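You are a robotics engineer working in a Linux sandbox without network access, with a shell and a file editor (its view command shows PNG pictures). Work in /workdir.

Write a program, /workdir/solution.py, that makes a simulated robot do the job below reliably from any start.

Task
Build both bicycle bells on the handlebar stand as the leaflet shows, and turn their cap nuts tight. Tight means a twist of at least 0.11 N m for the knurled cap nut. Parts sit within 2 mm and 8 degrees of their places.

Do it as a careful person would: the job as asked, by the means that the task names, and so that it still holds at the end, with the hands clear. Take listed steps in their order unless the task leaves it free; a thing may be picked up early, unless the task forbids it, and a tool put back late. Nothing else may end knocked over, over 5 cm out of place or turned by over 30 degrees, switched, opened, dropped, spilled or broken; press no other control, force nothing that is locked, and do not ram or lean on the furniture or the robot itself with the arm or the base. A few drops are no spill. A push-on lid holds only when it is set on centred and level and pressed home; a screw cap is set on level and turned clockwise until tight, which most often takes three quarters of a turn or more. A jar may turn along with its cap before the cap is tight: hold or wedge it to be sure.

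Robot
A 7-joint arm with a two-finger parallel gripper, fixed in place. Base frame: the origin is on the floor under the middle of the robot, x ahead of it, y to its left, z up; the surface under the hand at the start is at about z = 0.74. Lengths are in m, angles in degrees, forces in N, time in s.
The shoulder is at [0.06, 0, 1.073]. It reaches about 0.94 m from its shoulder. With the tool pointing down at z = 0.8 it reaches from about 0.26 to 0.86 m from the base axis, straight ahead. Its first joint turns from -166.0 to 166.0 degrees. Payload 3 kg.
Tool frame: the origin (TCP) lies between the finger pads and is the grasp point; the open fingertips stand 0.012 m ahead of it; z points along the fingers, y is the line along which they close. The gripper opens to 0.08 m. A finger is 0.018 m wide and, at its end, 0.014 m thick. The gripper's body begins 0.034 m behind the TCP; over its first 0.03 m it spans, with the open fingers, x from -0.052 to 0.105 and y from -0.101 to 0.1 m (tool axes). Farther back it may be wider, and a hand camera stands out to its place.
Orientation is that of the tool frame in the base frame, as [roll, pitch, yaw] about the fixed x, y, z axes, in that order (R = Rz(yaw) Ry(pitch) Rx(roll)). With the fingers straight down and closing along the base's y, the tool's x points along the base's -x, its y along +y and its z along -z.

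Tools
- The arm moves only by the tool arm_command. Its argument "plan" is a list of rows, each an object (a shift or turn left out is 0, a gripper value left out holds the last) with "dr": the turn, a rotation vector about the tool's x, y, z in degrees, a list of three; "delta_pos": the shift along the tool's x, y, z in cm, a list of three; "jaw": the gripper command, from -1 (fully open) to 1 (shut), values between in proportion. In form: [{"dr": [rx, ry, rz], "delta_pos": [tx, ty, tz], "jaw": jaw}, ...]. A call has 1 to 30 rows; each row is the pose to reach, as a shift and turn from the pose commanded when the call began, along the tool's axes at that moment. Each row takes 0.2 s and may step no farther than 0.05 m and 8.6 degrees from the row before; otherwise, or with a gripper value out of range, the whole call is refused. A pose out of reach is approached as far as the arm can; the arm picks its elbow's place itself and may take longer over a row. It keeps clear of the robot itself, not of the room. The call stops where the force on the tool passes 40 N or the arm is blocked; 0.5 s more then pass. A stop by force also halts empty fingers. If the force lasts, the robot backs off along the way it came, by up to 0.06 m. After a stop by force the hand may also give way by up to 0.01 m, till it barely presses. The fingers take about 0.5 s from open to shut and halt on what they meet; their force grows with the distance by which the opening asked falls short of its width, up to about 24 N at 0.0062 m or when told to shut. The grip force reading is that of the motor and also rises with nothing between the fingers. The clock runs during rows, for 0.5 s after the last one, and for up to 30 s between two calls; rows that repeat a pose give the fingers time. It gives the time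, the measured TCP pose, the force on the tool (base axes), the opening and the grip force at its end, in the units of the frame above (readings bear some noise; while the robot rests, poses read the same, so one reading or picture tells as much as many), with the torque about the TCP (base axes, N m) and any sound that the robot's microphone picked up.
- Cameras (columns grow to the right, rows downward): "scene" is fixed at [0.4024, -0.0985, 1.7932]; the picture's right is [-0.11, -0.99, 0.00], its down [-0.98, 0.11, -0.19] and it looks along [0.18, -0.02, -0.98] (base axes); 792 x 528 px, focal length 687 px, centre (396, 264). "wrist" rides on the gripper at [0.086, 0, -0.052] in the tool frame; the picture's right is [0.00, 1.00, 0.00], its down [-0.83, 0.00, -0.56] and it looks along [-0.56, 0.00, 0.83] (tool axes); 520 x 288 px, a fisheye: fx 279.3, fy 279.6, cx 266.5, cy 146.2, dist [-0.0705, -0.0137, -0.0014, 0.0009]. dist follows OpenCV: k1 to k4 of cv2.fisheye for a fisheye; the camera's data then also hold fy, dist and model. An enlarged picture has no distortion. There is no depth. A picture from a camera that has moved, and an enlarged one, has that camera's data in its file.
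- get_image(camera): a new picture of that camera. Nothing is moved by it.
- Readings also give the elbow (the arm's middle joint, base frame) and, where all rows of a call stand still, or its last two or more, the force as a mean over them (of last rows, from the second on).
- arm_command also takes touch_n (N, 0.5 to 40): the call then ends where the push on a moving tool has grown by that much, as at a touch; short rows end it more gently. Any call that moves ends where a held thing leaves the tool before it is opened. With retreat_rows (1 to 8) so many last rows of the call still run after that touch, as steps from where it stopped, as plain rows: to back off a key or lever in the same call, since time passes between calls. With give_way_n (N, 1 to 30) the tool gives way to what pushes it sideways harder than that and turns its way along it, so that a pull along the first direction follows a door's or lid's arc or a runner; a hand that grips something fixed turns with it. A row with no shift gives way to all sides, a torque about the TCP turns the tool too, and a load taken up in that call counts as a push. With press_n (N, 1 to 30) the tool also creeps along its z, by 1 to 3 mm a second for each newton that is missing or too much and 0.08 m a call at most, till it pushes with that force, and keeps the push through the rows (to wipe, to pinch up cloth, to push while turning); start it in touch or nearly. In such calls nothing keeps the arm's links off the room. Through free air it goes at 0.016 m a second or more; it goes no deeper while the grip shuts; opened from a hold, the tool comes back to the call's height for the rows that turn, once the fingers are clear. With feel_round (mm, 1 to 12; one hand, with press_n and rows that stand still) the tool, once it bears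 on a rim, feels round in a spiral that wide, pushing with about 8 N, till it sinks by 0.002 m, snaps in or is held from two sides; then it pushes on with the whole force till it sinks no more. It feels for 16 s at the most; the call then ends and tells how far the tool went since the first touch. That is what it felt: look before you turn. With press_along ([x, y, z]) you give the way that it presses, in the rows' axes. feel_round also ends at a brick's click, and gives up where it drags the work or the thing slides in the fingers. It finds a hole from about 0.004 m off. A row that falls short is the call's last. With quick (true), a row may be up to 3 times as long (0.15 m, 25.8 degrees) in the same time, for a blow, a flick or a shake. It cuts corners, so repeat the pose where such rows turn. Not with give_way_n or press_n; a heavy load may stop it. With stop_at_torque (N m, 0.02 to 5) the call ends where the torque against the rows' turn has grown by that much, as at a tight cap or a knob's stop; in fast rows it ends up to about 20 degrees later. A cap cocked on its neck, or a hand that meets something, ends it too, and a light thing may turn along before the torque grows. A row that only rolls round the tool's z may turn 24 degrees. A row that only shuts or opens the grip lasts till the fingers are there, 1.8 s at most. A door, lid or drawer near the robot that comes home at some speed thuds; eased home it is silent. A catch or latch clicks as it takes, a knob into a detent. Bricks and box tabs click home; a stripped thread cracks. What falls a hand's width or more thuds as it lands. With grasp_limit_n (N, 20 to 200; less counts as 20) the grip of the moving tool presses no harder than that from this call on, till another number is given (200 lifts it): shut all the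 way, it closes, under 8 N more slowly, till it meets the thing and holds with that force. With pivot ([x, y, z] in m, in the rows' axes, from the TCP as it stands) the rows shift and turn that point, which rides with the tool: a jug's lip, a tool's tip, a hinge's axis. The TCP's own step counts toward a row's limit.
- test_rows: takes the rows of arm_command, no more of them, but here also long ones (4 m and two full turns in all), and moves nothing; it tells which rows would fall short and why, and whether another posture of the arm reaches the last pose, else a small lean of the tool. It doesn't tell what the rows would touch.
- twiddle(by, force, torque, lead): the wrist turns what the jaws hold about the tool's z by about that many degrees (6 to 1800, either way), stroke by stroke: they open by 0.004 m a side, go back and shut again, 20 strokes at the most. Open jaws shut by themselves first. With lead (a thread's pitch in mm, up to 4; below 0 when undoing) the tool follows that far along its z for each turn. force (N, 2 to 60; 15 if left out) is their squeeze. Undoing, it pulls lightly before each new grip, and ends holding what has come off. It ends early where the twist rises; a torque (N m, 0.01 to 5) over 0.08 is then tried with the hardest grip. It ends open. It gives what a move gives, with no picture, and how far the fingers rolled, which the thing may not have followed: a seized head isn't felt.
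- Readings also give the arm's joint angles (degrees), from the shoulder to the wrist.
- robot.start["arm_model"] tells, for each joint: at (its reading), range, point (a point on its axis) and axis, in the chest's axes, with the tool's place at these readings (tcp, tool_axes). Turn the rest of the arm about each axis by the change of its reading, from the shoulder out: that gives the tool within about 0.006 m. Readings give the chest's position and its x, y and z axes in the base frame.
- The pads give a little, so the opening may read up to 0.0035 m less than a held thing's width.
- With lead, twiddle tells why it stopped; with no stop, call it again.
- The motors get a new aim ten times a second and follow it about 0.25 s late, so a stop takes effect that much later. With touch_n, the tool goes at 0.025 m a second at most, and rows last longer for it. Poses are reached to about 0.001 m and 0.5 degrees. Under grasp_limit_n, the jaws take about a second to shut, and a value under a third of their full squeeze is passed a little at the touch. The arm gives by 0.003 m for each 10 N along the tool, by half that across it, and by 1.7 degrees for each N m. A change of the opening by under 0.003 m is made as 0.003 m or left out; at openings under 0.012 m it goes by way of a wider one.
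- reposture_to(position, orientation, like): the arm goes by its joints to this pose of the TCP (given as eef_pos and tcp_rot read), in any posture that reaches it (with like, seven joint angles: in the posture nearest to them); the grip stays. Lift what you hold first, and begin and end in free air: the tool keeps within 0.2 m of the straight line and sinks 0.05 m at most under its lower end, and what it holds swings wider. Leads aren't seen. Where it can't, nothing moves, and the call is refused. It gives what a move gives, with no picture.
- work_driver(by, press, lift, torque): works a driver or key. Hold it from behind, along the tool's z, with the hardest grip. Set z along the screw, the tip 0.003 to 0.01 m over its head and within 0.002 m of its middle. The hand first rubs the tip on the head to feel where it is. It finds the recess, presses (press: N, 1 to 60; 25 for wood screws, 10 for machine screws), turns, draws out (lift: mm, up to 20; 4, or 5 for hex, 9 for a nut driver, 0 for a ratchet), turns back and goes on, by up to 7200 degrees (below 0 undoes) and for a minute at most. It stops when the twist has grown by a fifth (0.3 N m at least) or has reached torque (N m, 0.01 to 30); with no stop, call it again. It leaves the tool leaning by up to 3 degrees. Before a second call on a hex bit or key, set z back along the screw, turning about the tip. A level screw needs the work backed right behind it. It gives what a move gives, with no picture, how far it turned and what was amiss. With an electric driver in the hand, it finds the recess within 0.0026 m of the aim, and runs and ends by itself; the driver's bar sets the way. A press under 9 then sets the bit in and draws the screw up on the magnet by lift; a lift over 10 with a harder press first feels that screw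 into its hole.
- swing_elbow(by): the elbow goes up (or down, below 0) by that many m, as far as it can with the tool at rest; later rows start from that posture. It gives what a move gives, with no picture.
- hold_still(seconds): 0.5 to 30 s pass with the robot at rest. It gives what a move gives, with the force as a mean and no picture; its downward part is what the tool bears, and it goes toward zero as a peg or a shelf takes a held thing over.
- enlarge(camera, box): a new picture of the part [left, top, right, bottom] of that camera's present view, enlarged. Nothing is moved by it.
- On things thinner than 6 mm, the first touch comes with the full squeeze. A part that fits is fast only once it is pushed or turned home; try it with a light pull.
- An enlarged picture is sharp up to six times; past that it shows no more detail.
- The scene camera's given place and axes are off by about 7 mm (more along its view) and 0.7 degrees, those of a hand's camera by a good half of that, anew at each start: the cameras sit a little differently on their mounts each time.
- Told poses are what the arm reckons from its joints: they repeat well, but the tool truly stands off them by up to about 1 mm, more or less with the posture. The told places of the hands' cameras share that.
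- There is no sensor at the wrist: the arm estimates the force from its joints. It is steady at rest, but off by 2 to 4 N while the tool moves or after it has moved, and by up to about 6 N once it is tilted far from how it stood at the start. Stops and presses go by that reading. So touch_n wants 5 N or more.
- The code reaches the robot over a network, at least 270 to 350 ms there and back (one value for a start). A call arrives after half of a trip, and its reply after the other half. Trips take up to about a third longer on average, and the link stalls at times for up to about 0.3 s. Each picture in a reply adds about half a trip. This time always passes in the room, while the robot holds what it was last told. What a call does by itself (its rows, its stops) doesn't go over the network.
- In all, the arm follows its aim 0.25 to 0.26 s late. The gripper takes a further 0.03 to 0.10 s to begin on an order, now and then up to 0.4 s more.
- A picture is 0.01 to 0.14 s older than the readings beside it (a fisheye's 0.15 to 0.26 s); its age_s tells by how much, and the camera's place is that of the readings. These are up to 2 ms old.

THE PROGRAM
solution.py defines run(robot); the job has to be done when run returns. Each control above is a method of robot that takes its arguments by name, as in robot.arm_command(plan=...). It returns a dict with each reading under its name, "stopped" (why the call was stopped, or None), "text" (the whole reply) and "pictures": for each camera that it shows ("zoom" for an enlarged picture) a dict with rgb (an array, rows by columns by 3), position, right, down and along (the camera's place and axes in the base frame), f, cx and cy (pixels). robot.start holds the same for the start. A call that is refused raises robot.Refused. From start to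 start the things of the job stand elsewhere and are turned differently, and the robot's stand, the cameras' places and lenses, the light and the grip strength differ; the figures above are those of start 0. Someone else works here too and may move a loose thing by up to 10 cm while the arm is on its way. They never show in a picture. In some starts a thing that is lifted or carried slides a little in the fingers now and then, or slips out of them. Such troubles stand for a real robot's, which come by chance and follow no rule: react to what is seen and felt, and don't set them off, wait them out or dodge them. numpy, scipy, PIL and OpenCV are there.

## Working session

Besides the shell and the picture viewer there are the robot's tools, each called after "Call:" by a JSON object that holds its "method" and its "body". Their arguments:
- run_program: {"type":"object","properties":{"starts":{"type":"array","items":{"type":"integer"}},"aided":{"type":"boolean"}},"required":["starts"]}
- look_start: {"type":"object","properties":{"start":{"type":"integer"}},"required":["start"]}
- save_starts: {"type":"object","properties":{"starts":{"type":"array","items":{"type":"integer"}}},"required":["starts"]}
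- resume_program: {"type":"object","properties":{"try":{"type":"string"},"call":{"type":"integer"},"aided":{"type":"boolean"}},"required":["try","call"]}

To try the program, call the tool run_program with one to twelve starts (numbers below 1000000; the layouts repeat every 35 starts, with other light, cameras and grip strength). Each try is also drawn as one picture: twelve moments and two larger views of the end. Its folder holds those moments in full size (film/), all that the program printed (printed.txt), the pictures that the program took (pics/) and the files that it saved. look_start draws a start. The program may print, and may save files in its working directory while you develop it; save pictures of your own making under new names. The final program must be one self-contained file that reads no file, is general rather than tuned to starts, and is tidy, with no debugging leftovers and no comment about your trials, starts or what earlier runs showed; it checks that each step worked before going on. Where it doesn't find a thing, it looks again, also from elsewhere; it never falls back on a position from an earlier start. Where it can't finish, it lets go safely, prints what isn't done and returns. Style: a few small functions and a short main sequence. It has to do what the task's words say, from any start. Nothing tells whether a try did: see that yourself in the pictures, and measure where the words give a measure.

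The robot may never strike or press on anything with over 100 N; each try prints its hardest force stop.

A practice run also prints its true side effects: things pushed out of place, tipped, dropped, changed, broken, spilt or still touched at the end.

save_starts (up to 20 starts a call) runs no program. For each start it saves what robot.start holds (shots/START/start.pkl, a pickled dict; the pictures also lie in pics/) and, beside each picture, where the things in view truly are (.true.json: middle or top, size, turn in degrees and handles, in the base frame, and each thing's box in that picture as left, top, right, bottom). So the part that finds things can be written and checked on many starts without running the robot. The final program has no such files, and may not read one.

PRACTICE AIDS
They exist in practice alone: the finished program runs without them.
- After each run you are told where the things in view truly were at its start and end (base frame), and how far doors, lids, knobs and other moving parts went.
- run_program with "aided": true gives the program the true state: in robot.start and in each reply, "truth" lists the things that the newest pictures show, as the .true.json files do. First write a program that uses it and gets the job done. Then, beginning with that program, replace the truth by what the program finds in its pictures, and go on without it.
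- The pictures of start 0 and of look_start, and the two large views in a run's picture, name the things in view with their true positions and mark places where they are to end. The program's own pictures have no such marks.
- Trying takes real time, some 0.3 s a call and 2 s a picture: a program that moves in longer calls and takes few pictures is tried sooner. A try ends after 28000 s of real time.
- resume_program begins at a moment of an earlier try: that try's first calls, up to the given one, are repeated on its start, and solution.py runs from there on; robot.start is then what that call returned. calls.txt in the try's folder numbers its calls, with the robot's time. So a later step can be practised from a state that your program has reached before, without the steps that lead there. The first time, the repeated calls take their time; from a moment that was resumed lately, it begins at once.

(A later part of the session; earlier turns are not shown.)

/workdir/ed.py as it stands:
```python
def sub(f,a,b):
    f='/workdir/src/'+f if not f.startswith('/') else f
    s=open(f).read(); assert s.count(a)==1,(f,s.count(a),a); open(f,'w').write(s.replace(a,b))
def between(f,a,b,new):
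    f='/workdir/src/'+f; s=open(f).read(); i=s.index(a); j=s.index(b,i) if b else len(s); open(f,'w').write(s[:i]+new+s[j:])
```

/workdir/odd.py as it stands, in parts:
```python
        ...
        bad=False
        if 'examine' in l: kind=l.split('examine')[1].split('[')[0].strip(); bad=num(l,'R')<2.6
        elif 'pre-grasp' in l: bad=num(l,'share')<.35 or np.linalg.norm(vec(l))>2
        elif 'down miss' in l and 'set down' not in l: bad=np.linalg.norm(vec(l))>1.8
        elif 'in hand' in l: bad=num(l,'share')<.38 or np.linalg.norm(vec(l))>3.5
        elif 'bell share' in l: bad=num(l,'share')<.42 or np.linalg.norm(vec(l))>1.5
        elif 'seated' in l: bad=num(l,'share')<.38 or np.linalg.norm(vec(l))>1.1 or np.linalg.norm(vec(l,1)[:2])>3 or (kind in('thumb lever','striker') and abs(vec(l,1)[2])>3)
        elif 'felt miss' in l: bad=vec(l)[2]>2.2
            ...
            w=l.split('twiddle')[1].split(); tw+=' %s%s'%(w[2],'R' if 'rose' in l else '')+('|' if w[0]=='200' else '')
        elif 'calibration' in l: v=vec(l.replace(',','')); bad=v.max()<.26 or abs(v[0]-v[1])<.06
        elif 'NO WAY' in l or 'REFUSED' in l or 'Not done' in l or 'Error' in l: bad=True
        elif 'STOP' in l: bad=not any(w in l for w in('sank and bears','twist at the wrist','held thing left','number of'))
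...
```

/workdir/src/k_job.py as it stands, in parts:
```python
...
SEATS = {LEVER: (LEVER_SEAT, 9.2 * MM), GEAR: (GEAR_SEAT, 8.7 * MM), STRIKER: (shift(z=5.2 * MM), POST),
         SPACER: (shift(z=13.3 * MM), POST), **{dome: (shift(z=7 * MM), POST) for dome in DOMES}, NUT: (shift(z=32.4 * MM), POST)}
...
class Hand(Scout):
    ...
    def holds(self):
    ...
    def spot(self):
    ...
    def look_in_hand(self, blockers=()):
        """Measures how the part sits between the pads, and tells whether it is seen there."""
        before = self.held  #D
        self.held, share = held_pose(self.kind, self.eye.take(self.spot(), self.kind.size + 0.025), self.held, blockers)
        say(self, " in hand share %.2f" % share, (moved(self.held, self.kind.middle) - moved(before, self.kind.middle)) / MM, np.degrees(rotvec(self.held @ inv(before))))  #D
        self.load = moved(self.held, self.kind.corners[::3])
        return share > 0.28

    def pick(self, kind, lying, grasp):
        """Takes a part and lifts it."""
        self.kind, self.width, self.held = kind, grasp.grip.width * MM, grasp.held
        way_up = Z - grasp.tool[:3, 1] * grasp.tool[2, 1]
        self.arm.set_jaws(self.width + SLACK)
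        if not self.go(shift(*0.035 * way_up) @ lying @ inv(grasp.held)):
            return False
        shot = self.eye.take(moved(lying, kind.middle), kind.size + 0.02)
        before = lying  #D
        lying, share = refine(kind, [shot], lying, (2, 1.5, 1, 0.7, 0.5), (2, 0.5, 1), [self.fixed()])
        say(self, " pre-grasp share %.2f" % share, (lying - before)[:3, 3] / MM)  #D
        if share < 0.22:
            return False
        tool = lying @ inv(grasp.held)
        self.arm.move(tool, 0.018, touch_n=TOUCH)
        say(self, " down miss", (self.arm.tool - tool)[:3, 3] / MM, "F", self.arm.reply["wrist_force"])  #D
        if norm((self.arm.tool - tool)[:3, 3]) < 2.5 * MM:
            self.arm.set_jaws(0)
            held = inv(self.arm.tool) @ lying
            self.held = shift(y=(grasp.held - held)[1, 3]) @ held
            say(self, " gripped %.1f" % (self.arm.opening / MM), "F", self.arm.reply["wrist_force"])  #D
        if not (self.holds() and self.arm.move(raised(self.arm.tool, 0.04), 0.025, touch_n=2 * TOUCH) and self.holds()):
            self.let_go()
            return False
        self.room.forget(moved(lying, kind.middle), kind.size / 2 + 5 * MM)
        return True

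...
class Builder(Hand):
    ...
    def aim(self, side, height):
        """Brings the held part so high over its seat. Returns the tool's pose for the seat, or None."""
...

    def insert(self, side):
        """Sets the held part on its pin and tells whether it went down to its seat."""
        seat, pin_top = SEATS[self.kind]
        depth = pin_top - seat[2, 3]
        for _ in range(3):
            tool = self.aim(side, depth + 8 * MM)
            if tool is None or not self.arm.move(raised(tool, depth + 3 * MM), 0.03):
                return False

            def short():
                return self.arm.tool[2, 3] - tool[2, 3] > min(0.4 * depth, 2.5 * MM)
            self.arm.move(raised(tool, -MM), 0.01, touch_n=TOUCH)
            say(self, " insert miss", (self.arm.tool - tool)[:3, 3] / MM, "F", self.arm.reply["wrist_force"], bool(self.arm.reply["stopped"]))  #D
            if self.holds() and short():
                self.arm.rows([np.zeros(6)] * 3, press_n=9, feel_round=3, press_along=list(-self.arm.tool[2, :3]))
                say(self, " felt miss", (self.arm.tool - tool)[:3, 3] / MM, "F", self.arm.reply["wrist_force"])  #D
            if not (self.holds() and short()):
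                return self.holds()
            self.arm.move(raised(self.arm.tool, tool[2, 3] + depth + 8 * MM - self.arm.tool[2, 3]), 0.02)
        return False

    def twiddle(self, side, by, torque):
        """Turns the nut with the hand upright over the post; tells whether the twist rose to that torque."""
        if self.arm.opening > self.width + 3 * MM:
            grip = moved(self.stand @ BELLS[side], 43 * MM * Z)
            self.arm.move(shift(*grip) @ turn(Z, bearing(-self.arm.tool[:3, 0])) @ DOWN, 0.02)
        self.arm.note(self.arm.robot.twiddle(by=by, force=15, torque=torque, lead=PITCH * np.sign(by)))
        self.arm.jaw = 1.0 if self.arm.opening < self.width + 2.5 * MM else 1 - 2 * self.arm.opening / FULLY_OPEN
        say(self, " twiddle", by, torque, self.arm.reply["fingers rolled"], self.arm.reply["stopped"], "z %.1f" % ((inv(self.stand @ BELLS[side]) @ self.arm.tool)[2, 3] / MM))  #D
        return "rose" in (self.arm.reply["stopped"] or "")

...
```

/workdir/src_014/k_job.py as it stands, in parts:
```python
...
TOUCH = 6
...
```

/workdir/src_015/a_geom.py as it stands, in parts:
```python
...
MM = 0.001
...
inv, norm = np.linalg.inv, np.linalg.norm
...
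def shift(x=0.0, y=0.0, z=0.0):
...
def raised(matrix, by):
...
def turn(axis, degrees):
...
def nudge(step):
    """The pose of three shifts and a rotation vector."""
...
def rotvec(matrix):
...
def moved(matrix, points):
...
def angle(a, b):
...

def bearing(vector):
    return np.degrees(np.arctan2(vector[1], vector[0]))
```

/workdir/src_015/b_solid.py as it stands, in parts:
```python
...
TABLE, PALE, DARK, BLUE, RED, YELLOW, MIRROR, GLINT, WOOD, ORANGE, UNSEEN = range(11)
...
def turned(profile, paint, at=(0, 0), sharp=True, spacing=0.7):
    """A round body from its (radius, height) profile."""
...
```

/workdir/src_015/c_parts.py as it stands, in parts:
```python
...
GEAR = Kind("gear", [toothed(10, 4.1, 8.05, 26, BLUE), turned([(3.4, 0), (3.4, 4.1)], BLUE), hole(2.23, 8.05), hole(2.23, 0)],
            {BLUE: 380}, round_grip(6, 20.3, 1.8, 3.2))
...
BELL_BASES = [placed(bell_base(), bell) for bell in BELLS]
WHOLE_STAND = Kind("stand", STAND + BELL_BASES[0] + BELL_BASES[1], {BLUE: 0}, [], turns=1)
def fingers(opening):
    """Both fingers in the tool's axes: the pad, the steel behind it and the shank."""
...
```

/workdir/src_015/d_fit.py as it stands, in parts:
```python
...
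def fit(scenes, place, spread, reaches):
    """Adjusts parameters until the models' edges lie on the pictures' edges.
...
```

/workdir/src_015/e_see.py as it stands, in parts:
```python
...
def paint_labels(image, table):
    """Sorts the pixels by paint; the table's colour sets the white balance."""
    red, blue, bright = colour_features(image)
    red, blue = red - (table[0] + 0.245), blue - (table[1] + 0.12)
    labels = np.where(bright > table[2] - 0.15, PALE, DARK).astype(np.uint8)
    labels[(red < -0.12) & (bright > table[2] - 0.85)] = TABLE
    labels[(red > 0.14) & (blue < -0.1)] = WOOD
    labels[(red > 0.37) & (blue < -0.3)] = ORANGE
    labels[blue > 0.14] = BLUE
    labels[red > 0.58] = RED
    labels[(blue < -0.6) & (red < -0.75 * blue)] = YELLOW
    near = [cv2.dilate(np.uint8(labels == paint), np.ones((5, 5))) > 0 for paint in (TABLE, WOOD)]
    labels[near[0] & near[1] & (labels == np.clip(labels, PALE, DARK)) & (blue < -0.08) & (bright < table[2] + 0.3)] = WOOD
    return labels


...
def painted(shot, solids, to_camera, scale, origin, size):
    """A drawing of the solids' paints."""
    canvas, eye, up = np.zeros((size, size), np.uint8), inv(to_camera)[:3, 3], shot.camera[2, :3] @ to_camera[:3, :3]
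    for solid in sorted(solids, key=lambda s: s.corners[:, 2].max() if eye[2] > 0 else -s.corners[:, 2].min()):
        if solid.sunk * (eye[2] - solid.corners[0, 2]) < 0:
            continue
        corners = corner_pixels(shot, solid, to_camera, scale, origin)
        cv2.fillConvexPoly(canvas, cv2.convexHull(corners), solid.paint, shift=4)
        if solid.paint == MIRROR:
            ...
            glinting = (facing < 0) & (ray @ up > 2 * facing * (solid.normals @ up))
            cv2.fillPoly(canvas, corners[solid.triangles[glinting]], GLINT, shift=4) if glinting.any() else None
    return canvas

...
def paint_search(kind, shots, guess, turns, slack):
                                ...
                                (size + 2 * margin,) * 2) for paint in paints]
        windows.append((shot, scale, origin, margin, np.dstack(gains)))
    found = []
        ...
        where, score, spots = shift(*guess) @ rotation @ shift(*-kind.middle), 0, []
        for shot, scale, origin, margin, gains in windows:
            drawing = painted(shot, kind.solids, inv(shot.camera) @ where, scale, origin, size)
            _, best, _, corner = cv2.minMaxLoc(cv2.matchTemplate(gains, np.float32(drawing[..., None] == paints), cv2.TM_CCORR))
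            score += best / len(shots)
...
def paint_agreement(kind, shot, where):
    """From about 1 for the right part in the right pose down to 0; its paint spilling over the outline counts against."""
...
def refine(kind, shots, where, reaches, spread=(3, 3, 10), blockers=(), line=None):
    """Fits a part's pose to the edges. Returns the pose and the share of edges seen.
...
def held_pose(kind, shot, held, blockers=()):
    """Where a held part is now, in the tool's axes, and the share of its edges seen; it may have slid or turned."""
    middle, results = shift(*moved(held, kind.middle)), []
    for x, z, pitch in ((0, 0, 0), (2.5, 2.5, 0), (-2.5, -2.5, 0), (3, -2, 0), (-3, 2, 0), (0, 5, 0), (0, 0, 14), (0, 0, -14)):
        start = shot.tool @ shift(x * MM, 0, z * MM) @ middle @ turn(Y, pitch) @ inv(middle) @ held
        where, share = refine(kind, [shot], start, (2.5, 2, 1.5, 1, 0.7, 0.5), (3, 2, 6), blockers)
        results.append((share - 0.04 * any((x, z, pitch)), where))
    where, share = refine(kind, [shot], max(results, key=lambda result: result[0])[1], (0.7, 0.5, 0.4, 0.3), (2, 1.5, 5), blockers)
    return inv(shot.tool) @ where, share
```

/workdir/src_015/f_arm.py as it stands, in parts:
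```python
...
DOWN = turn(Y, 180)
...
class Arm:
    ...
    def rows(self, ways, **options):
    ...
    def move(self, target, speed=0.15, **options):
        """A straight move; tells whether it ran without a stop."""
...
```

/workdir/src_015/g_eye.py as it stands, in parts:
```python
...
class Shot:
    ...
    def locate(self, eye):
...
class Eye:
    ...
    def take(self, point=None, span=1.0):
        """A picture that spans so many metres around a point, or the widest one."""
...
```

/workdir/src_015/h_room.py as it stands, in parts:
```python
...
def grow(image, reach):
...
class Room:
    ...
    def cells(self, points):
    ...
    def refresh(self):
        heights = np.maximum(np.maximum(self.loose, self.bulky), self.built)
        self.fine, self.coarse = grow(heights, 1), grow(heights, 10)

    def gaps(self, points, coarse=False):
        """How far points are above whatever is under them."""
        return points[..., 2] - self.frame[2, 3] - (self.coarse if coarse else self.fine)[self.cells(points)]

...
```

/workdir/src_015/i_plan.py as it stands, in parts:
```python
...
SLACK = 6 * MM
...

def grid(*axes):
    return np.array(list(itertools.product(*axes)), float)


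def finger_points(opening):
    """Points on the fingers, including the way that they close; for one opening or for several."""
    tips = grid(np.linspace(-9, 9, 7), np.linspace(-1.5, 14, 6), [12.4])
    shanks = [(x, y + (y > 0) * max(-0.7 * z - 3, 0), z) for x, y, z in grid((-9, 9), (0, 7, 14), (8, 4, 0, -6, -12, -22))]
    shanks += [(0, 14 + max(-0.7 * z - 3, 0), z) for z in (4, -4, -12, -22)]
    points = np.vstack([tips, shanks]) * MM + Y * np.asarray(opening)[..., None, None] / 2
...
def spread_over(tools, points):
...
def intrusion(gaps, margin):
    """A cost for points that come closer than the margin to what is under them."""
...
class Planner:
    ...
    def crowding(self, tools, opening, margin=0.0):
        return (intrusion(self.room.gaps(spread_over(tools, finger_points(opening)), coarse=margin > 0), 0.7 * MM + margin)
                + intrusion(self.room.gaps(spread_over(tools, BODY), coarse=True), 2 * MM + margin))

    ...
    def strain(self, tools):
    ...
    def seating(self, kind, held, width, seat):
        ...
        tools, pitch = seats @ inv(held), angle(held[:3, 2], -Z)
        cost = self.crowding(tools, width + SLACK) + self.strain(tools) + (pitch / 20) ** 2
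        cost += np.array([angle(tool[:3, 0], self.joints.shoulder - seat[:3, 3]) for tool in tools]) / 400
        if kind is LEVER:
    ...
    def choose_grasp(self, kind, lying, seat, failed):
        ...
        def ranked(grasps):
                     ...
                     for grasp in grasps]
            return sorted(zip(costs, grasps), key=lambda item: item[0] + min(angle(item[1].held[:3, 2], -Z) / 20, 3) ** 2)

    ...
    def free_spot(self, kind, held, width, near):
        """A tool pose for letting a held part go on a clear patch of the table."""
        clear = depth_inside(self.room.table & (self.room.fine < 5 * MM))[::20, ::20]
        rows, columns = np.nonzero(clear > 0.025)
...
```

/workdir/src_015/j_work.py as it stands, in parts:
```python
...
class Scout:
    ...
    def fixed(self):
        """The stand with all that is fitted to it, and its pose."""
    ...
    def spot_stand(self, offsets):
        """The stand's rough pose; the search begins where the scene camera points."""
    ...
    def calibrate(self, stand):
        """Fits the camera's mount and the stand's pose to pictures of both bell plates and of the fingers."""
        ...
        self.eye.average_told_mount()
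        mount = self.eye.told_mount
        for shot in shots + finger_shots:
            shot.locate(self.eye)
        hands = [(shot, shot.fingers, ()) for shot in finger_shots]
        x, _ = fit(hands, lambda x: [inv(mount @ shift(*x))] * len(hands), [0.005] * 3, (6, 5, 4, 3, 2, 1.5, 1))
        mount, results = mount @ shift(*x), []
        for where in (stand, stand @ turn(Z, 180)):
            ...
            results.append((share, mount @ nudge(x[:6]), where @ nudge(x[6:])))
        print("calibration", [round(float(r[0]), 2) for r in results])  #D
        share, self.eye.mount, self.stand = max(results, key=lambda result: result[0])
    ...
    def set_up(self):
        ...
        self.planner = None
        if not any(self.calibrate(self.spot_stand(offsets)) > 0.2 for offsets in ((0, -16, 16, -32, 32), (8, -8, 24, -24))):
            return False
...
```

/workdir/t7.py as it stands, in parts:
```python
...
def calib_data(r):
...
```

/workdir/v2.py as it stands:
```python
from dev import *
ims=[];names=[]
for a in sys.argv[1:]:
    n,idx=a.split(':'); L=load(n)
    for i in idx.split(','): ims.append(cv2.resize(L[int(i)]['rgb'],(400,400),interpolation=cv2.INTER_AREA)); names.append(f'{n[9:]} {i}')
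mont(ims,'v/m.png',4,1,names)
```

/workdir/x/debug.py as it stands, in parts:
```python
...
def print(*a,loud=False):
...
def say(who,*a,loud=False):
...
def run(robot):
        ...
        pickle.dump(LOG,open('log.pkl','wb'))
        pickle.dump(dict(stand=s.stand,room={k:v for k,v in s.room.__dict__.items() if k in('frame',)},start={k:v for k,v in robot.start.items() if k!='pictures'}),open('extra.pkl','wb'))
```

```bash
cd /workdir && export OMP_NUM_THREADS=1 OPENBLAS_NUM_THREADS=1 && python - <<'E'
from ed import *
between('j_work.py','''        mount = self.eye.told_mount
        for shot in shots + finger_shots:''','''        print("calibration"''','''        for shot in shots + finger_shots:
            shot.locate(self.eye)
        mount = mount_by_fingers(finger_shots, self.eye.told_mount)
        results = [mount_by_stand(shots, finger_shots, mount, where) for where in (stand, stand @ turn(Z, 180))]
''')
sub('j_work.py','self.calibrate(self.spot_stand(offsets)) > 0.2 for','self.calibrate(self.spot_stand(offsets)) > 0.45 for')
s=open('src/g_eye.py').read()
s+='''

def mount_by_fingers(shots, told):
    """The camera's rough mount, from pictures of the fingers."""
    def fitted(start):
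        x, share = fit([(shot, shot.fingers, ()) for shot in shots], lambda x: [inv(start @ shift(*x))] * len(shots),
                       [3 * MM, 3 * MM, 6 * MM], (3, 2.5, 2, 1.5, 1, 1))
        return start @ shift(*x), share
    return best_fit(fitted(told @ shift(*offset)) for offset in grid(range(-9, 10, 3), range(-9, 10, 3), (-8, 0, 8)) * MM)[0]


def mount_by_stand(shots, finger_shots, mount, stand):
    """Fits mount and stand together; the shots show one bell, then the other. Returns the share of edges seen, and both poses."""
    scenes = [(shot, WHOLE_STAND.solids, [(shot.fingers, inv(stand) @ shot.tool)]) for shot in shots]
    hands = [(shot, shot.fingers, ()) for shot in finger_shots]

    def place(x):
        return [inv(shot.tool @ mount @ nudge(x[:6])) @ stand @ nudge(x[6:]) for shot in shots] + [inv(mount @ nudge(x[:6]))] * len(hands)

    for spread, reaches in (([0.01] * 6 + [10, 10, 3, 0.1, 0.1, 30], (8, 6, 4, 3, 2)),
                            ([2, 2, 2, 7, 7, 7, 3, 3, 3, 1, 1, 10], (3, 2, 1.5, 1)), ([2, 2, 2, 7, 7, 7, 3, 3, 3, 1, 1, 10], (1.5, 1, 0.7, 0.5))):
        x, _ = fit(scenes + hands, place, np.array(spread) / 1000, reaches)
        mount, stand = mount @ nudge(x[:6]), stand @ nudge(x[6:])
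    bells = [(shot, BELL_BASES[int((inv(stand) @ shot.tool)[0, 3] > 0)], blockers) for shot, _, blockers in scenes]
    return fit(bells, place, [1e-5] * 12, [0.5])[1], mount, stand
'''
open('src/g_eye.py','w').write(s)
sub('i_plan.py','''def grid(*axes):
    return np.array(list(itertools.product(*axes)), float)


''','')
sub('a_geom.py','''def bearing(vector):''','''def grid(*axes):
    return np.array(list(itertools.product(*axes)), float)


def bearing(vector):''')
s=open('src/d_fit.py').read().rstrip('\n')+'''


def best_fit(results):
    """Of (pose, share) pairs, the one with the largest share."""
    return max(results, key=lambda result: result[1])
'''
open('src/d_fit.py','w').write(s)
E
sed -n '/def calibrate/,/def set_up/p' src/j_work.py; cat > t8.py <<'E'
from t7 import *
rng=np.random.default_rng(1)
for r in sys.argv[1:]:
    L,shots,finger_shots,stand,told=calib_data(r); t=time.time(); out=r; ref=L[-1]['mount']
    for k in range(2):
        start=told if k==0 else ref@nudge(np.r_[rng.normal(size=3)*(3.5,3.5,6)*MM,np.radians(rng.normal(size=3)*.4)])
        mount=mount_by_fingers(finger_shots,start)
        res=[mount_by_stand(shots,finger_shots,mount,w) for w in ((stand,stand@turn(Z,180)) if k==0 or '41' in r else (stand,))]
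        b=max(res,key=lambda r:r[0])
        if k==0 and '58' in r: ref=b[1]
        d=inv(ref)@b[1]; 
        out+=' | off %s %s err %.2f mm %.2f deg'%(((inv(ref)@start)[:3,3]/MM).round(),np.round([r_[0] for r_ in res],2),norm(d[:3,3])/MM,np.degrees(norm(rotvec(d))))
    print(out,'%.0fs'%(time.time()-t),flush=True)
E
R=$(ls runs | grep -E "^01[56]_"); (python t8.py $(echo $R | cut -d' ' -f1-11) > /tmp/a.txt 2>&1 &  python t8.py $(echo $R | cut -d' ' -f12-) > /tmp/b.txt 2>&1; wait); cat /tmp/a.txt /tmp/b.txt
```

```text
    def calibrate(self, stand):
        """Fits the camera's mount and the stand's pose to pictures of both bell plates and of the fingers."""
        azimuth, shots, finger_shots = bearing(stand[:3, 3] - self.joints.shoulder), [], []
        for bell, yaws in zip(BELLS, ((-75, 0, 75), (100, 25, -50))):
            for yaw, opening in zip(yaws, (0.024, 0.044, 0.064)):
                middle = moved(stand @ bell, 0.02 * Z)
                self.arm.travel(shift(*middle + 0.075 * Z) @ turn(Z, azimuth + yaw) @ DOWN)
                self.arm.set_jaws(opening)
                shots.append(self.eye.take(middle, 0.1))
                if bell is BELLS[0]:
                    finger_shots.append(self.eye.take(self.arm.tool[:3, 3], opening + 0.035))
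        self.eye.average_told_mount()
        for shot in shots + finger_shots:
            shot.locate(self.eye)
        mount = mount_by_fingers(finger_shots, self.eye.told_mount)
        results = [mount_by_stand(shots, finger_shots, mount, where) for where in (stand, stand @ turn(Z, 180))]
        print("calibration", [round(float(r[0]), 2) for r in results])  #D
        share, self.eye.mount, self.stand = max(results, key=lambda result: result[0])
        return share

    def set_up(self):
015_start0 | off [-2.  1.  1.] [0.58 0.35] err 0.01 mm 0.00 deg | off [1. 3. 2.] [0.58] err 0.01 mm 0.00 deg 28s
015_start1 | off [-0. -2. 11.] [0.59 0.38] err 0.01 mm 0.01 deg | off [-2.  2.  2.] [0.59] err 0.01 mm 0.00 deg 27s
015_start10 | off [-1. -1.  3.] [0.56 0.35] err 0.01 mm 0.01 deg | off [-3. -1. -3.] [0.56] err 0.01 mm 0.01 deg 26s
015_start21 | off [ 0. -1. -0.] [0.58 0.33] err 0.11 mm 0.04 deg | off [-3. -1.  0.] [0.58] err 0.10 mm 0.04 deg 27s
015_start24 | off [-2. -3.  5.] [0.53 0.32] err 0.02 mm 0.01 deg | off [-9. -7. -1.] [0.53] err 0.02 mm 0.01 deg 27s
015_start25 | off [ 2. -1. -1.] [0.54 0.36] err 0.01 mm 0.00 deg | off [ 7. -4. -2.] [0.54] err 0.01 mm 0.00 deg 27s
015_start28 | off [ 4. -2.  3.] [0.56 0.37] err 0.06 mm 0.02 deg | off [-2. -6.  1.] [0.56] err 0.06 mm 0.02 deg 26s
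015_start34 | off [ 1. -2.  1.] [0.55 0.34] err 0.03 mm 0.02 deg | off [-0. -3. -1.] [0.55] err 0.04 mm 0.02 deg 26s
015_start4 | off [3. 4. 1.] [0.54 0.34] err 0.02 mm 0.01 deg | off [2. 3. 2.] [0.54] err 0.01 mm 0.01 deg 25s
015_start8 | off [ 0. -4. -3.] [0.52 0.32] err 0.02 mm 0.01 deg | off [ 3. -4.  5.] [0.52] err 0.03 mm 0.01 deg 24s
016_start37 | off [ 3. -4. -5.] [0.59 0.36] err 0.06 mm 0.03 deg | off [ 0.  1. -6.] [0.59] err 0.05 mm 0.03 deg 24s
016_start41 | off [ 1. -1.  5.] [0.21 0.56] err 0.02 mm 0.01 deg | off [1. 3. 2.] [0.2  0.56] err 0.02 mm 0.01 deg 30s
016_start42 | off [-0.  6. -5.] [0.53 0.35] err 1.55 mm 0.00 deg | off [-2.  2.  2.] [0.53] err 1.55 mm 0.00 deg 27s
016_start44 | off [ 0. -0.  7.] [0.55 0.35] err 0.01 mm 0.01 deg | off [-3. -1. -3.] [0.55] err 0.01 mm 0.01 deg 26s
016_start46 | off [ 2.  1. -2.] [0.6  0.36] err 0.02 mm 0.01 deg | off [-3. -1.  0.] [0.6] err 0.02 mm 0.01 deg 26s
016_start49 | off [-1. -4. -4.] [0.5  0.32] err 0.02 mm 0.01 deg | off [-9. -7. -1.] [0.5] err 0.03 mm 0.01 deg 27s
016_start50 | off [1. 3. 3.] [0.63 0.38] err 0.01 mm 0.00 deg | off [ 7. -4. -2.] [0.63] err 0.02 mm 0.01 deg 27s
016_start51 | off [ 0. -0. -4.] [0.62 0.39] err 0.04 mm 0.01 deg | off [-2. -6.  1.] [0.62] err 0.04 mm 0.01 deg 27s
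016_start52 | off [ 2. -1.  0.] [0.63 0.39] err 0.04 mm 0.01 deg | off [-0. -3. -1.] [0.63] err 0.04 mm 0.01 deg 25s
016_start55 | off [  5.   0. -11.] [0.58 0.38] err 0.02 mm 0.01 deg | off [2. 3. 2.] [0.58] err 0.02 mm 0.00 deg 26s
016_start57 | off [ 1.  3. -4.] [0.57 0.35] err 0.02 mm 0.01 deg | off [ 3. -4.  5.] [0.57] err 0.02 mm 0.01 deg 24s
016_start58 | off [-4.  1.  1.] [0.57 0.36] err 0.00 mm 0.00 deg | off [ 0.  1. -6.] [0.57] err 0.00 mm 0.00 deg 24s
```

```bash
cd /workdir && export OMP_NUM_THREADS=1 OPENBLAS_NUM_THREADS=1 && python - <<'E'
from ed import *
sub('j_work.py','> 0.45 for','> 0.43 for')
sub('e_see.py','''    """Where a held part is now, in the tool's axes, and the share of its edges seen; it may have slid or turned."""''',
'''    """Where a held part is now, in the tool's axes, and the share of its edges seen; it may have slid or turned.

    One picture tells distance poorly, so within a millimetre or so the part is taken to have slid straight down.
    """''')
sub('e_see.py','''        results.append((share - 0.04 * any((x, z, pitch)), where))
    where, share = refine(kind, [shot], max(results, key=lambda result: result[0])[1], (0.7, 0.5, 0.4, 0.3), (2, 1.5, 5), blockers)
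    return inv(shot.tool) @ where, share''','''        results.append((where, share - 0.04 * any((x, z, pitch))))
    where, share = refine(kind, [shot], best_fit(results)[0], (0.7, 0.5, 0.4, 0.3), (2, 1.5, 5), blockers)
    slid, sight = (moved(where, kind.middle) - origin[:3, 3] for origin in (shot.tool @ middle, shot.camera))
    sight /= norm(sight)
    farther = np.clip(slid[:2] @ sight[:2] / (sight[:2] @ sight[:2] + 0.05), -1.5 * MM, 1.5 * MM)
    return inv(shot.tool) @ shift(*-farther * sight) @ where, share''')
sub('i_plan.py','''    shanks = [(x, y + (y > 0) * max(-0.7 * z - 3, 0), z) for x, y, z in grid((-9, 9), (0, 7, 14), (8, 4, 0, -6, -12, -22))]
''','''    shanks = [(x, y + (y > 0) * max(-0.7 * z - 3, 0), z) for x, y, z in grid((-9, 9), (-1, 4, 9, 14), (8, 4, 0, -5, -10, -16, -22))]
''')
sub('i_plan.py','''        cost = self.crowding(tools, width + SLACK) + self.strain(tools) + (pitch / 20) ** 2
''','''        cost = self.crowding(tools, width + SLACK) + self.strain(tools) + (pitch / 12) ** 2
        shut = spread_over(tools, finger_points(width + SLACK / 2))
        cost += intrusion(self.room.gaps(shut), 0) + np.minimum(0.15 * (self.room.gaps(shut, 5) < 0).sum(axis=1), 2.5) * (kind is GEAR)
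''')
sub('i_plan.py','min(angle(item[1].held[:3, 2], -Z) / 20, 3) ** 2','min(angle(item[1].held[:3, 2], -Z) / 12, 3) ** 2')
sub('i_plan.py','finger_points(opening)), coarse=margin > 0), 0.7','finger_points(opening)), 10 if margin else 1), 0.7')
s=open('src/i_plan.py').read().replace('coarse=True','10'); open('src/i_plan.py','w').write(s)
sub('h_room.py','''        self.fine, self.coarse = grow(heights, 1), grow(heights, 10)

    def gaps(self, points, coarse=False):
        """How far points are above whatever is under them."""
        return points[..., 2] - self.frame[2, 3] - (self.coarse if coarse else self.fine)[self.cells(points)]''','''        self.heights = {reach: grow(heights, reach) for reach in (1, 5, 10)}

    def gaps(self, points, reach=1):
        """How far points are above whatever is under them, or within so many millimetres of that."""
        return points[..., 2] - self.frame[2, 3] - self.heights[reach][self.cells(points)]''')
sub('i_plan.py','self.room.fine < 5 * MM','self.room.heights[1] < 5 * MM')
E
sed -i 's/room\.fine/room.heights[1]/g' t3.py t4.py t5.py t_room.py; grep -n "coarse\|\.fine" src/*.py; grep -n -B3 -A12 "in hand share 0.22" runs/016_start41/trace.txt | cut -c1-150 | head -30;  python v2.py 016_start41:107,108,109,110,118,119,120,121
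```

```text
5-  80 #19  pre-grasp share 0.74 [-0.1  0.7 -0. ]
6-  84 #19  down miss [-0.5 -0.3 -0.5] F [-0.1 -1.2  2.3]
7-  86 #19  gripped 10.8 F [-0.3 -0.9  3.1]
8:  88 #20  in hand share 0.22 [-0.6 -0.7 -0.6] [0.4 1.  0.5]
9- 103 #20  set down miss [ 0.1 -0.2  0.6] tilt 29
10- 116 #22 examine thumb lever [0.194 0.567 0.757] share 0.57 agree 0.92 tilt 91 [0.165 0.582 0.745] R 3.2
11- 126 #24 examine thumb lever [0.165 0.582 0.745] share 0.64 agree 0.92 tilt 88 [0.165 0.582 0.745] R 3.2
12- 126 #24  grasp cost 12.9 own 2.1 False w 55 lean 41 pitch 48 [-7.  0. 10.]
13- 133 #25  pre-grasp share 0.65 [0.5 0.  0.3]
14- 137 #25  down miss [-0.4  0.8  0. ] F [ 1.5 -2.3  1.2]
15- 138 #25  gripped 53.8 F [ 1.9 -1.3  0.2]
16- 141 #26  in hand share 0.58 [ 0.1 -0.5 -0.8] [0.5 0.9 0.3]
17- 153 #26  set down miss [ 0.4 -0.4 -0.2] tilt 25
18- 164 #28 examine thumb lever [0.167 0.57  0.754] share 0.68 agree 0.94 tilt 0 [0.173 0.57  0.747] R 3.4
19- 164 #28  grasp cost 0.4 own 0.1 True w 14 lean 0 pitch 0 [0. 0. 6.]
20- 172 #29  pre-grasp share 0.73 [-0.1  0.2  0.2]
```

View /workdir/v/m.png

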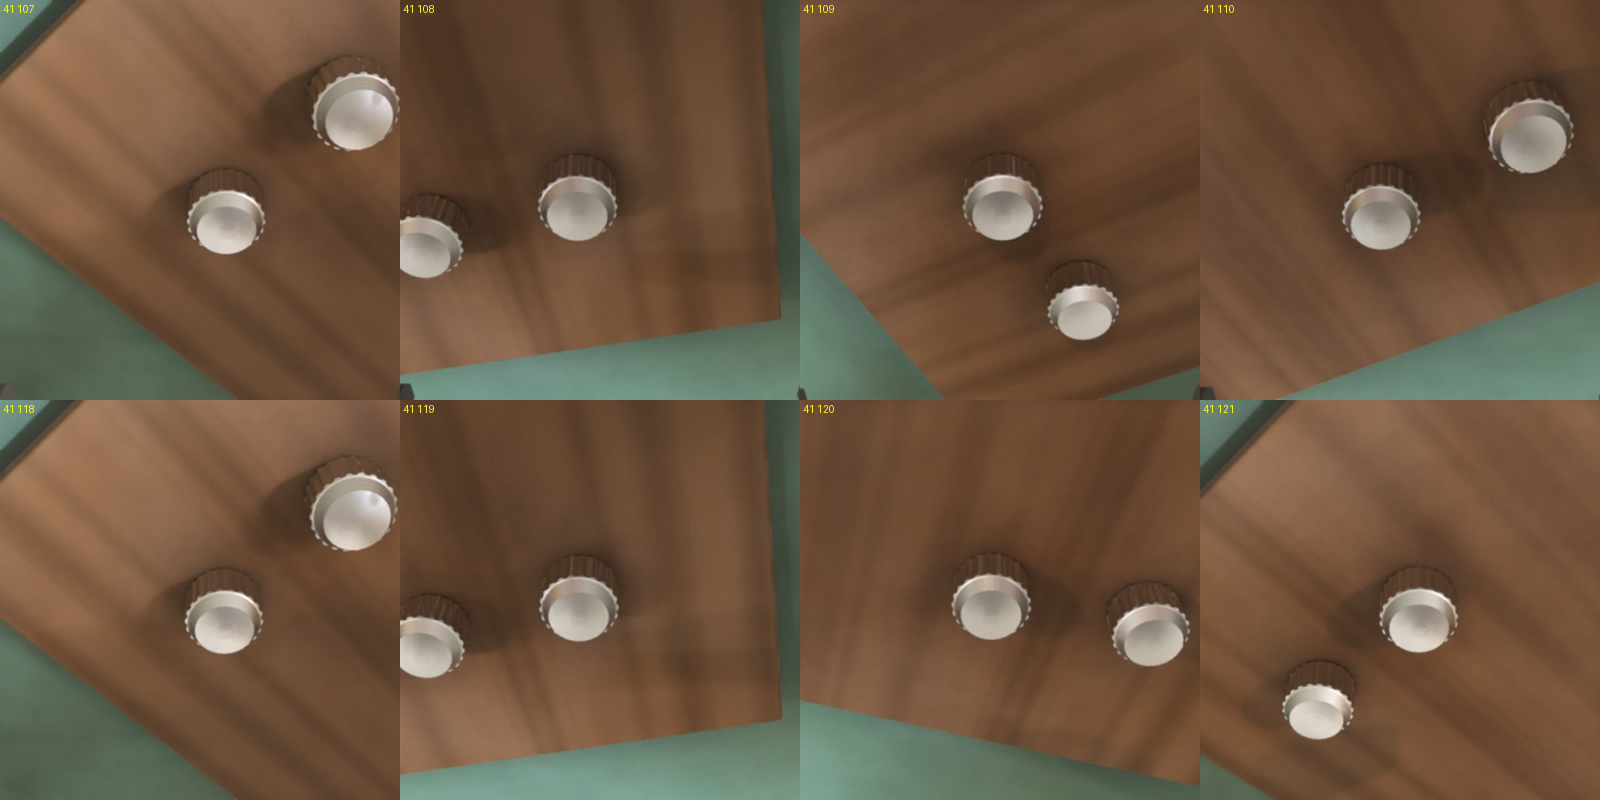

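```bash
cd /workdir && sed -n 3,7p runs/016_start41/trace.txt | cut -c1-150; grep -E "^ *(7[89][0-9]|8[0-9][0-9]) #" runs/016_start41/trace.txt | cut -c1-130
```

```text
  67 #18 examine thumb lever [0.426 0.721 0.749] share 0.44 agree 0.68 tilt 89 [0.419 0.734 0.745] R 2.4
  67 #18  grasp cost 21.8 own 7.5 False w 19 lean 12 pitch 92 rough
  80 #19  pre-grasp share 0.74 [-0.1  0.7 -0. ]
  84 #19  down miss [-0.5 -0.3 -0.5] F [-0.1 -1.2  2.3]
  86 #19  gripped 10.8 F [-0.3 -0.9  3.1]
 790 #108 examine cap nut [0.816 0.255 0.749] share 0.15 agree 0.10 tilt 74 [0.794 0.232 0.75 ] R 0.9
 806 #110 examine cap nut [0.792 0.23  0.749] share 0.20 agree 0.21 tilt 68 [0.823 0.237 0.714] R 1.0
 841 #119 examine cap nut [0.816 0.255 0.749] share 0.11 agree 0.10 tilt 72 [0.808 0.249 0.749] R 0.6
 853 #121 examine cap nut [0.792 0.23  0.749] share 0.58 agree 0.83 tilt 0 [0.788 0.229 0.755] R 4.1
 853 #121  grasp cost 0.7 own 0.6 True w 15 lean 0 pitch 0 [-0.  0.  9.]
 860 #122  pre-grasp share 0.71 [ 0.3  0.  -0.1]
 864 #122  down miss [-0.  -0.1  0.2] F [-1.6 -1.1  1.6]
 865 #122  gripped 14.1 F [-1.6 -1.   1.8]
 868 #123  in hand share 0.73 [-1.  -0.   0.4] [ 0.1 -0.3 -1. ]
 868 #123  seating cost 0.0
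 875 #124  in hand share 0.72 [-0.  0. -0.] [-0.1 -0.1 -0.3]
 875 #125  bell share 0.49 [-0.8 -0.2 -0.3]
 880 #125  insert miss [0.  0.3 0.6] F [ 0.3 -0.5  2.1] True
```

```bash
cd /workdir && export OMP_NUM_THREADS=1 OPENBLAS_NUM_THREADS=1 && python - <<'E'
from ed import *
sub('e_see.py','''        windows.append((shot, scale, origin, margin, np.dstack(gains)))''','''        remote = norm(np.indices((2 * margin + 1,) * 2) - margin, axis=0) / margin * min(slack / 0.035, 1)
        windows.append((shot, scale, origin, margin, np.dstack(gains), 1 - 0.3 * remote ** 2))''')
sub('e_see.py','''        for shot, scale, origin, margin, gains in windows:''','''        for shot, scale, origin, margin, gains, nearness in windows:''')
sub('e_see.py','''            _, best, _, corner = cv2.minMaxLoc(cv2.matchTemplate(gains, np.float32(drawing[..., None] == paints), cv2.TM_CCORR))''',
'''            _, best, _, corner = cv2.minMaxLoc(nearness * cv2.matchTemplate(gains, np.float32(drawing[..., None] == paints), cv2.TM_CCORR))''')
sub('e_see.py','''            cv2.fillPoly(canvas, corners[solid.triangles[glinting]], GLINT, shift=4) if glinting.any() else None''','''            if glinting.any():
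                cv2.fillPoly(canvas, corners[solid.triangles[glinting]], GLINT, shift=4)''')
E
python v1.py 016_start50:79 015_start0:116 016_start41:18,19,20 016_start37:18
```

```text
(no output)
```

View /workdir/v/m.png

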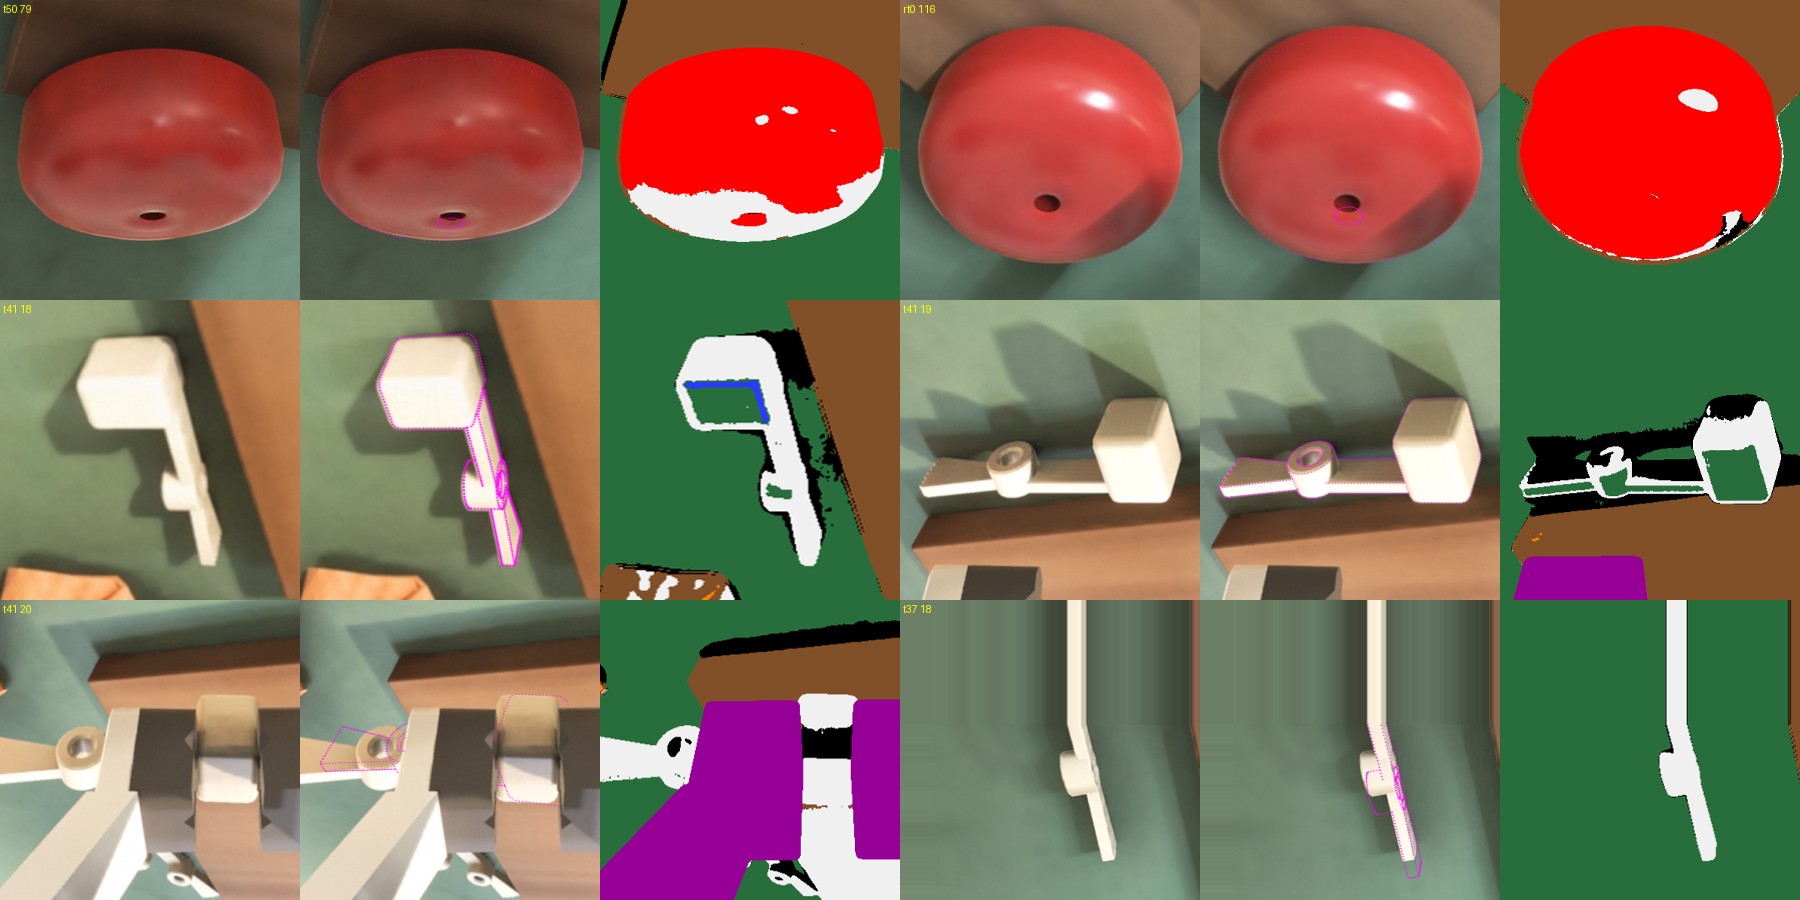

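```bash
cd /workdir && export OMP_NUM_THREADS=1 OPENBLAS_NUM_THREADS=1 && python - <<'E'
from ed import *
sub('e_see.py','''    labels[(blue < -0.6) & (red < -0.75 * blue)] = YELLOW
''','''    labels[(blue < -0.6) & (red < -0.75 * blue)] = YELLOW
    labels[image.min(axis=2) > 195] = PALE
''')
sub('k_job.py','''        if share < 0.22:
            return False''','''        if share + 0.3 * paint_agreement(kind, shot, lying) < 0.39:
            return False''')
sub('k_job.py','''say(self, " pre-grasp share %.2f" % share,''','''say(self, " pre-grasp share %.2f agree %.2f" % (share, paint_agreement(kind, shot, lying)),''')
between('k_job.py','''        before = self.held  #D''','''    def pick(''','''        held, share = held_pose(self.kind, self.eye.take(self.spot(), self.kind.size + 0.025), self.held, blockers)
        say(self, " in hand share %.2f" % share, (moved(held, self.kind.middle) - moved(self.held, self.kind.middle)) / MM, np.degrees(rotvec(held @ inv(self.held))))  #D
        if share > 0.28:
            self.held = held
        self.load = moved(self.held, self.kind.corners[::3])
        return self.held is held

''')
between('k_job.py','''    def insert(self, side):''','''    def twiddle(''','''    def insert(self, side):
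        """Sets the held part on its pin and tells whether it went down to its seat."""
        seat, pin_top = SEATS[self.kind]
        depth = pin_top - seat[2, 3]

        def down(slack=0.0):
            off = (inv(self.seat(self.kind, side)) @ self.arm.tool @ self.held)[:3, 3]
            say(self, "  off", off / MM)  #D
            return norm(off[:2]) < 3 * MM and off[2] < min(0.4 * depth, 2.5 * MM) + slack

        for _ in range(3):
            tool = self.aim(side, depth + 8 * MM)
            if tool is None or not self.arm.move(raised(tool, depth + 3 * MM), 0.03):
                return False
            self.arm.move(raised(tool, -MM), 0.01, touch_n=TOUCH)
            say(self, " insert miss", (self.arm.tool - tool)[:3, 3] / MM, "F", self.arm.reply["wrist_force"], bool(self.arm.reply["stopped"]))  #D
            if self.holds() and not down():
                self.arm.rows([np.zeros(6)] * 3, press_n=9, feel_round=3, press_along=list(-self.arm.tool[2, :3]))
                say(self, " felt miss", (self.arm.tool - tool)[:3, 3] / MM, "F", self.arm.reply["wrist_force"])  #D
            if not self.holds():
                return False
            self.look_in_hand([self.fixed()])
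            if down(0.7 * MM):
                return True
            say(self, " NOT DOWN")  #D
            self.arm.move(raised(self.arm.tool, tool[2, 3] + depth + 8 * MM - self.arm.tool[2, 3]), 0.02)
        return False

''')
E
sed -i "s/elif 'NO WAY' in l or/elif 'NOT DOWN' in l or 'NO WAY' in l or/; s/bad=v.max()<.26 or abs(v\[0\]-v\[1\])<.06/bad=v.max()<.5 or v.min()>.4/; s/bad=num(l,'R')<2.6/bad=num(l,'R')<2.4 and (num(l,'R')>1.2 or num(l,'agree')>.2)/; s/np.linalg.norm(vec(l,1)\[:2\])>3 or/np.linalg.norm(vec(l,1)[:2])>4 or/; s/bad=num(l,'share')<.42 or/bad=num(l,'share')<.38 or/; s/bad=num(l,'share')<.35 or np/bad=num(l,'share')+.3*num(l,'agree')<.52 or np/" odd.py
sed -i "s/s.room.__dict__.items() if k in('frame',)}/(s.room.__dict__ if s.room else {}).items() if k in('frame',)}/" x/debug.py
cat bench.py | head -50; timeout 500 python t3.py 016_start41:108,110,119,18 016_start52:47 016_start46:54
```

```text
"""bench.py OUT [kind filter] : runs find_pose on all logged examine pairs"""
from dev import *
import re,os,multiprocessing as mp
def cases(runs,flt):
    out=[]
    for r in runs:
        f=f'runs/{r}/trace.txt'
        if not os.path.exists(f): continue
        for l in open(f):
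            m=re.match(r'\s*\d+ #(\d+) examine ([a-z ]+) \[(.*?)\] share (\S+) agree (\S+) tilt (\d+) \[(.*?)\]',l)
            if m and re.search(flt,m[2]): out.append((r,int(m[1]),m[2],np.array(m[3].split(),float),float(m[4]),float(m[5]),int(m[6]),np.array(m[7].split(),float)))
    return out
C={}
def prep(c):
    r,i=c[:2]
    if r not in C: C.clear(); C[r]=load(r),extra(r)
    L,E=C[r]; fixed=(WHOLE_STAND.solids,E['stand'])
    room=Room(E['room']['frame']@inv(shift(.25,-.75))); room.build(*fixed)
    near=[fixed] if room.built[room.window(c[3],50)].any() else []
    return [shot_of(L[j]).beside(*fixed) for j in (i-1,i)],near,room
def one(c):
    shots,near,room=prep(c); t=time.process_time(); k=KINDS[c[2]]
    rating,where,share,agree=find_pose(k,shots,c[3],room,near)
    return c,where,share,agree,(moved(where,k.corners)[:,2].min()-room.foot[2])/MM,time.process_time()-t,rating
if __name__=='__main__':
    runs=sorted(os.path.basename(d) for d in glob.glob('runs/0*') if int(os.path.basename(d)[:3])>=14 or '012' in d)
    if len(sys.argv)>3: runs=[r for r in runs if re.search(sys.argv[3],r)]
    cs=cases(runs,sys.argv[2] if len(sys.argv)>2 else '.')
    with mp.Pool(2) as p: R=p.map(one,cs,4)
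    pickle.dump(R,open(sys.argv[1],'wb'))
    for c,where,share,agree,gap,t,rating in R:
        k=KINDS[c[2]]; d=norm(moved(where,k.middle)-c[7])/MM
        if max(c[4],share)>.2: print(f'{c[0][1:3]}s{c[0][9:]:2} {c[1]:3} {c[2][-7:]:7} old {c[4]:.2f} {c[5]:5.2f} {c[6]:3} | new {rating:.1f} {share:.2f} {agree:5.2f} {tilt(where):3.0f} gap {gap:4.1f} d {d:.0f}'+(' *' if abs(tilt(where)-c[6])>6 else ''))
    print('mean time',np.mean([r[-2] for r in R]))
016_start41 18 thumb lever tilt 89 cost 21.8 own 7.5 crowd 0.0 False rough w 19 lean 12 pitch 92 ytilt -12 release tilt 30 1.6s
016_start41 108 cap nut tilt 2 cost 0.7 own 0.6 crowd 0.0 True  w 15 lean 2 pitch 0 ytilt -0 release tilt 0 2.9s
016_start41 110 cap nut tilt 1 cost 0.7 own 0.6 crowd 0.0 True  w 15 lean 1 pitch 0 ytilt -0 release tilt 0 2.9s
016_start41 119 cap nut tilt 1 cost 0.7 own 0.6 crowd 0.0 True  w 15 lean 1 pitch 0 ytilt -0 release tilt 0 2.8s
016_start52 47 gear tilt 33 cost 7.5 own 1.5 crowd 0.0 True  w 20 lean 6 pitch 28 ytilt 3 release tilt 0 2.2s
016_start46 54 gear tilt 1 cost 4.1 own 2.2 crowd 0.0 True  w 20 lean 15 pitch 16 ytilt 0 release tilt 0 2.5s
```

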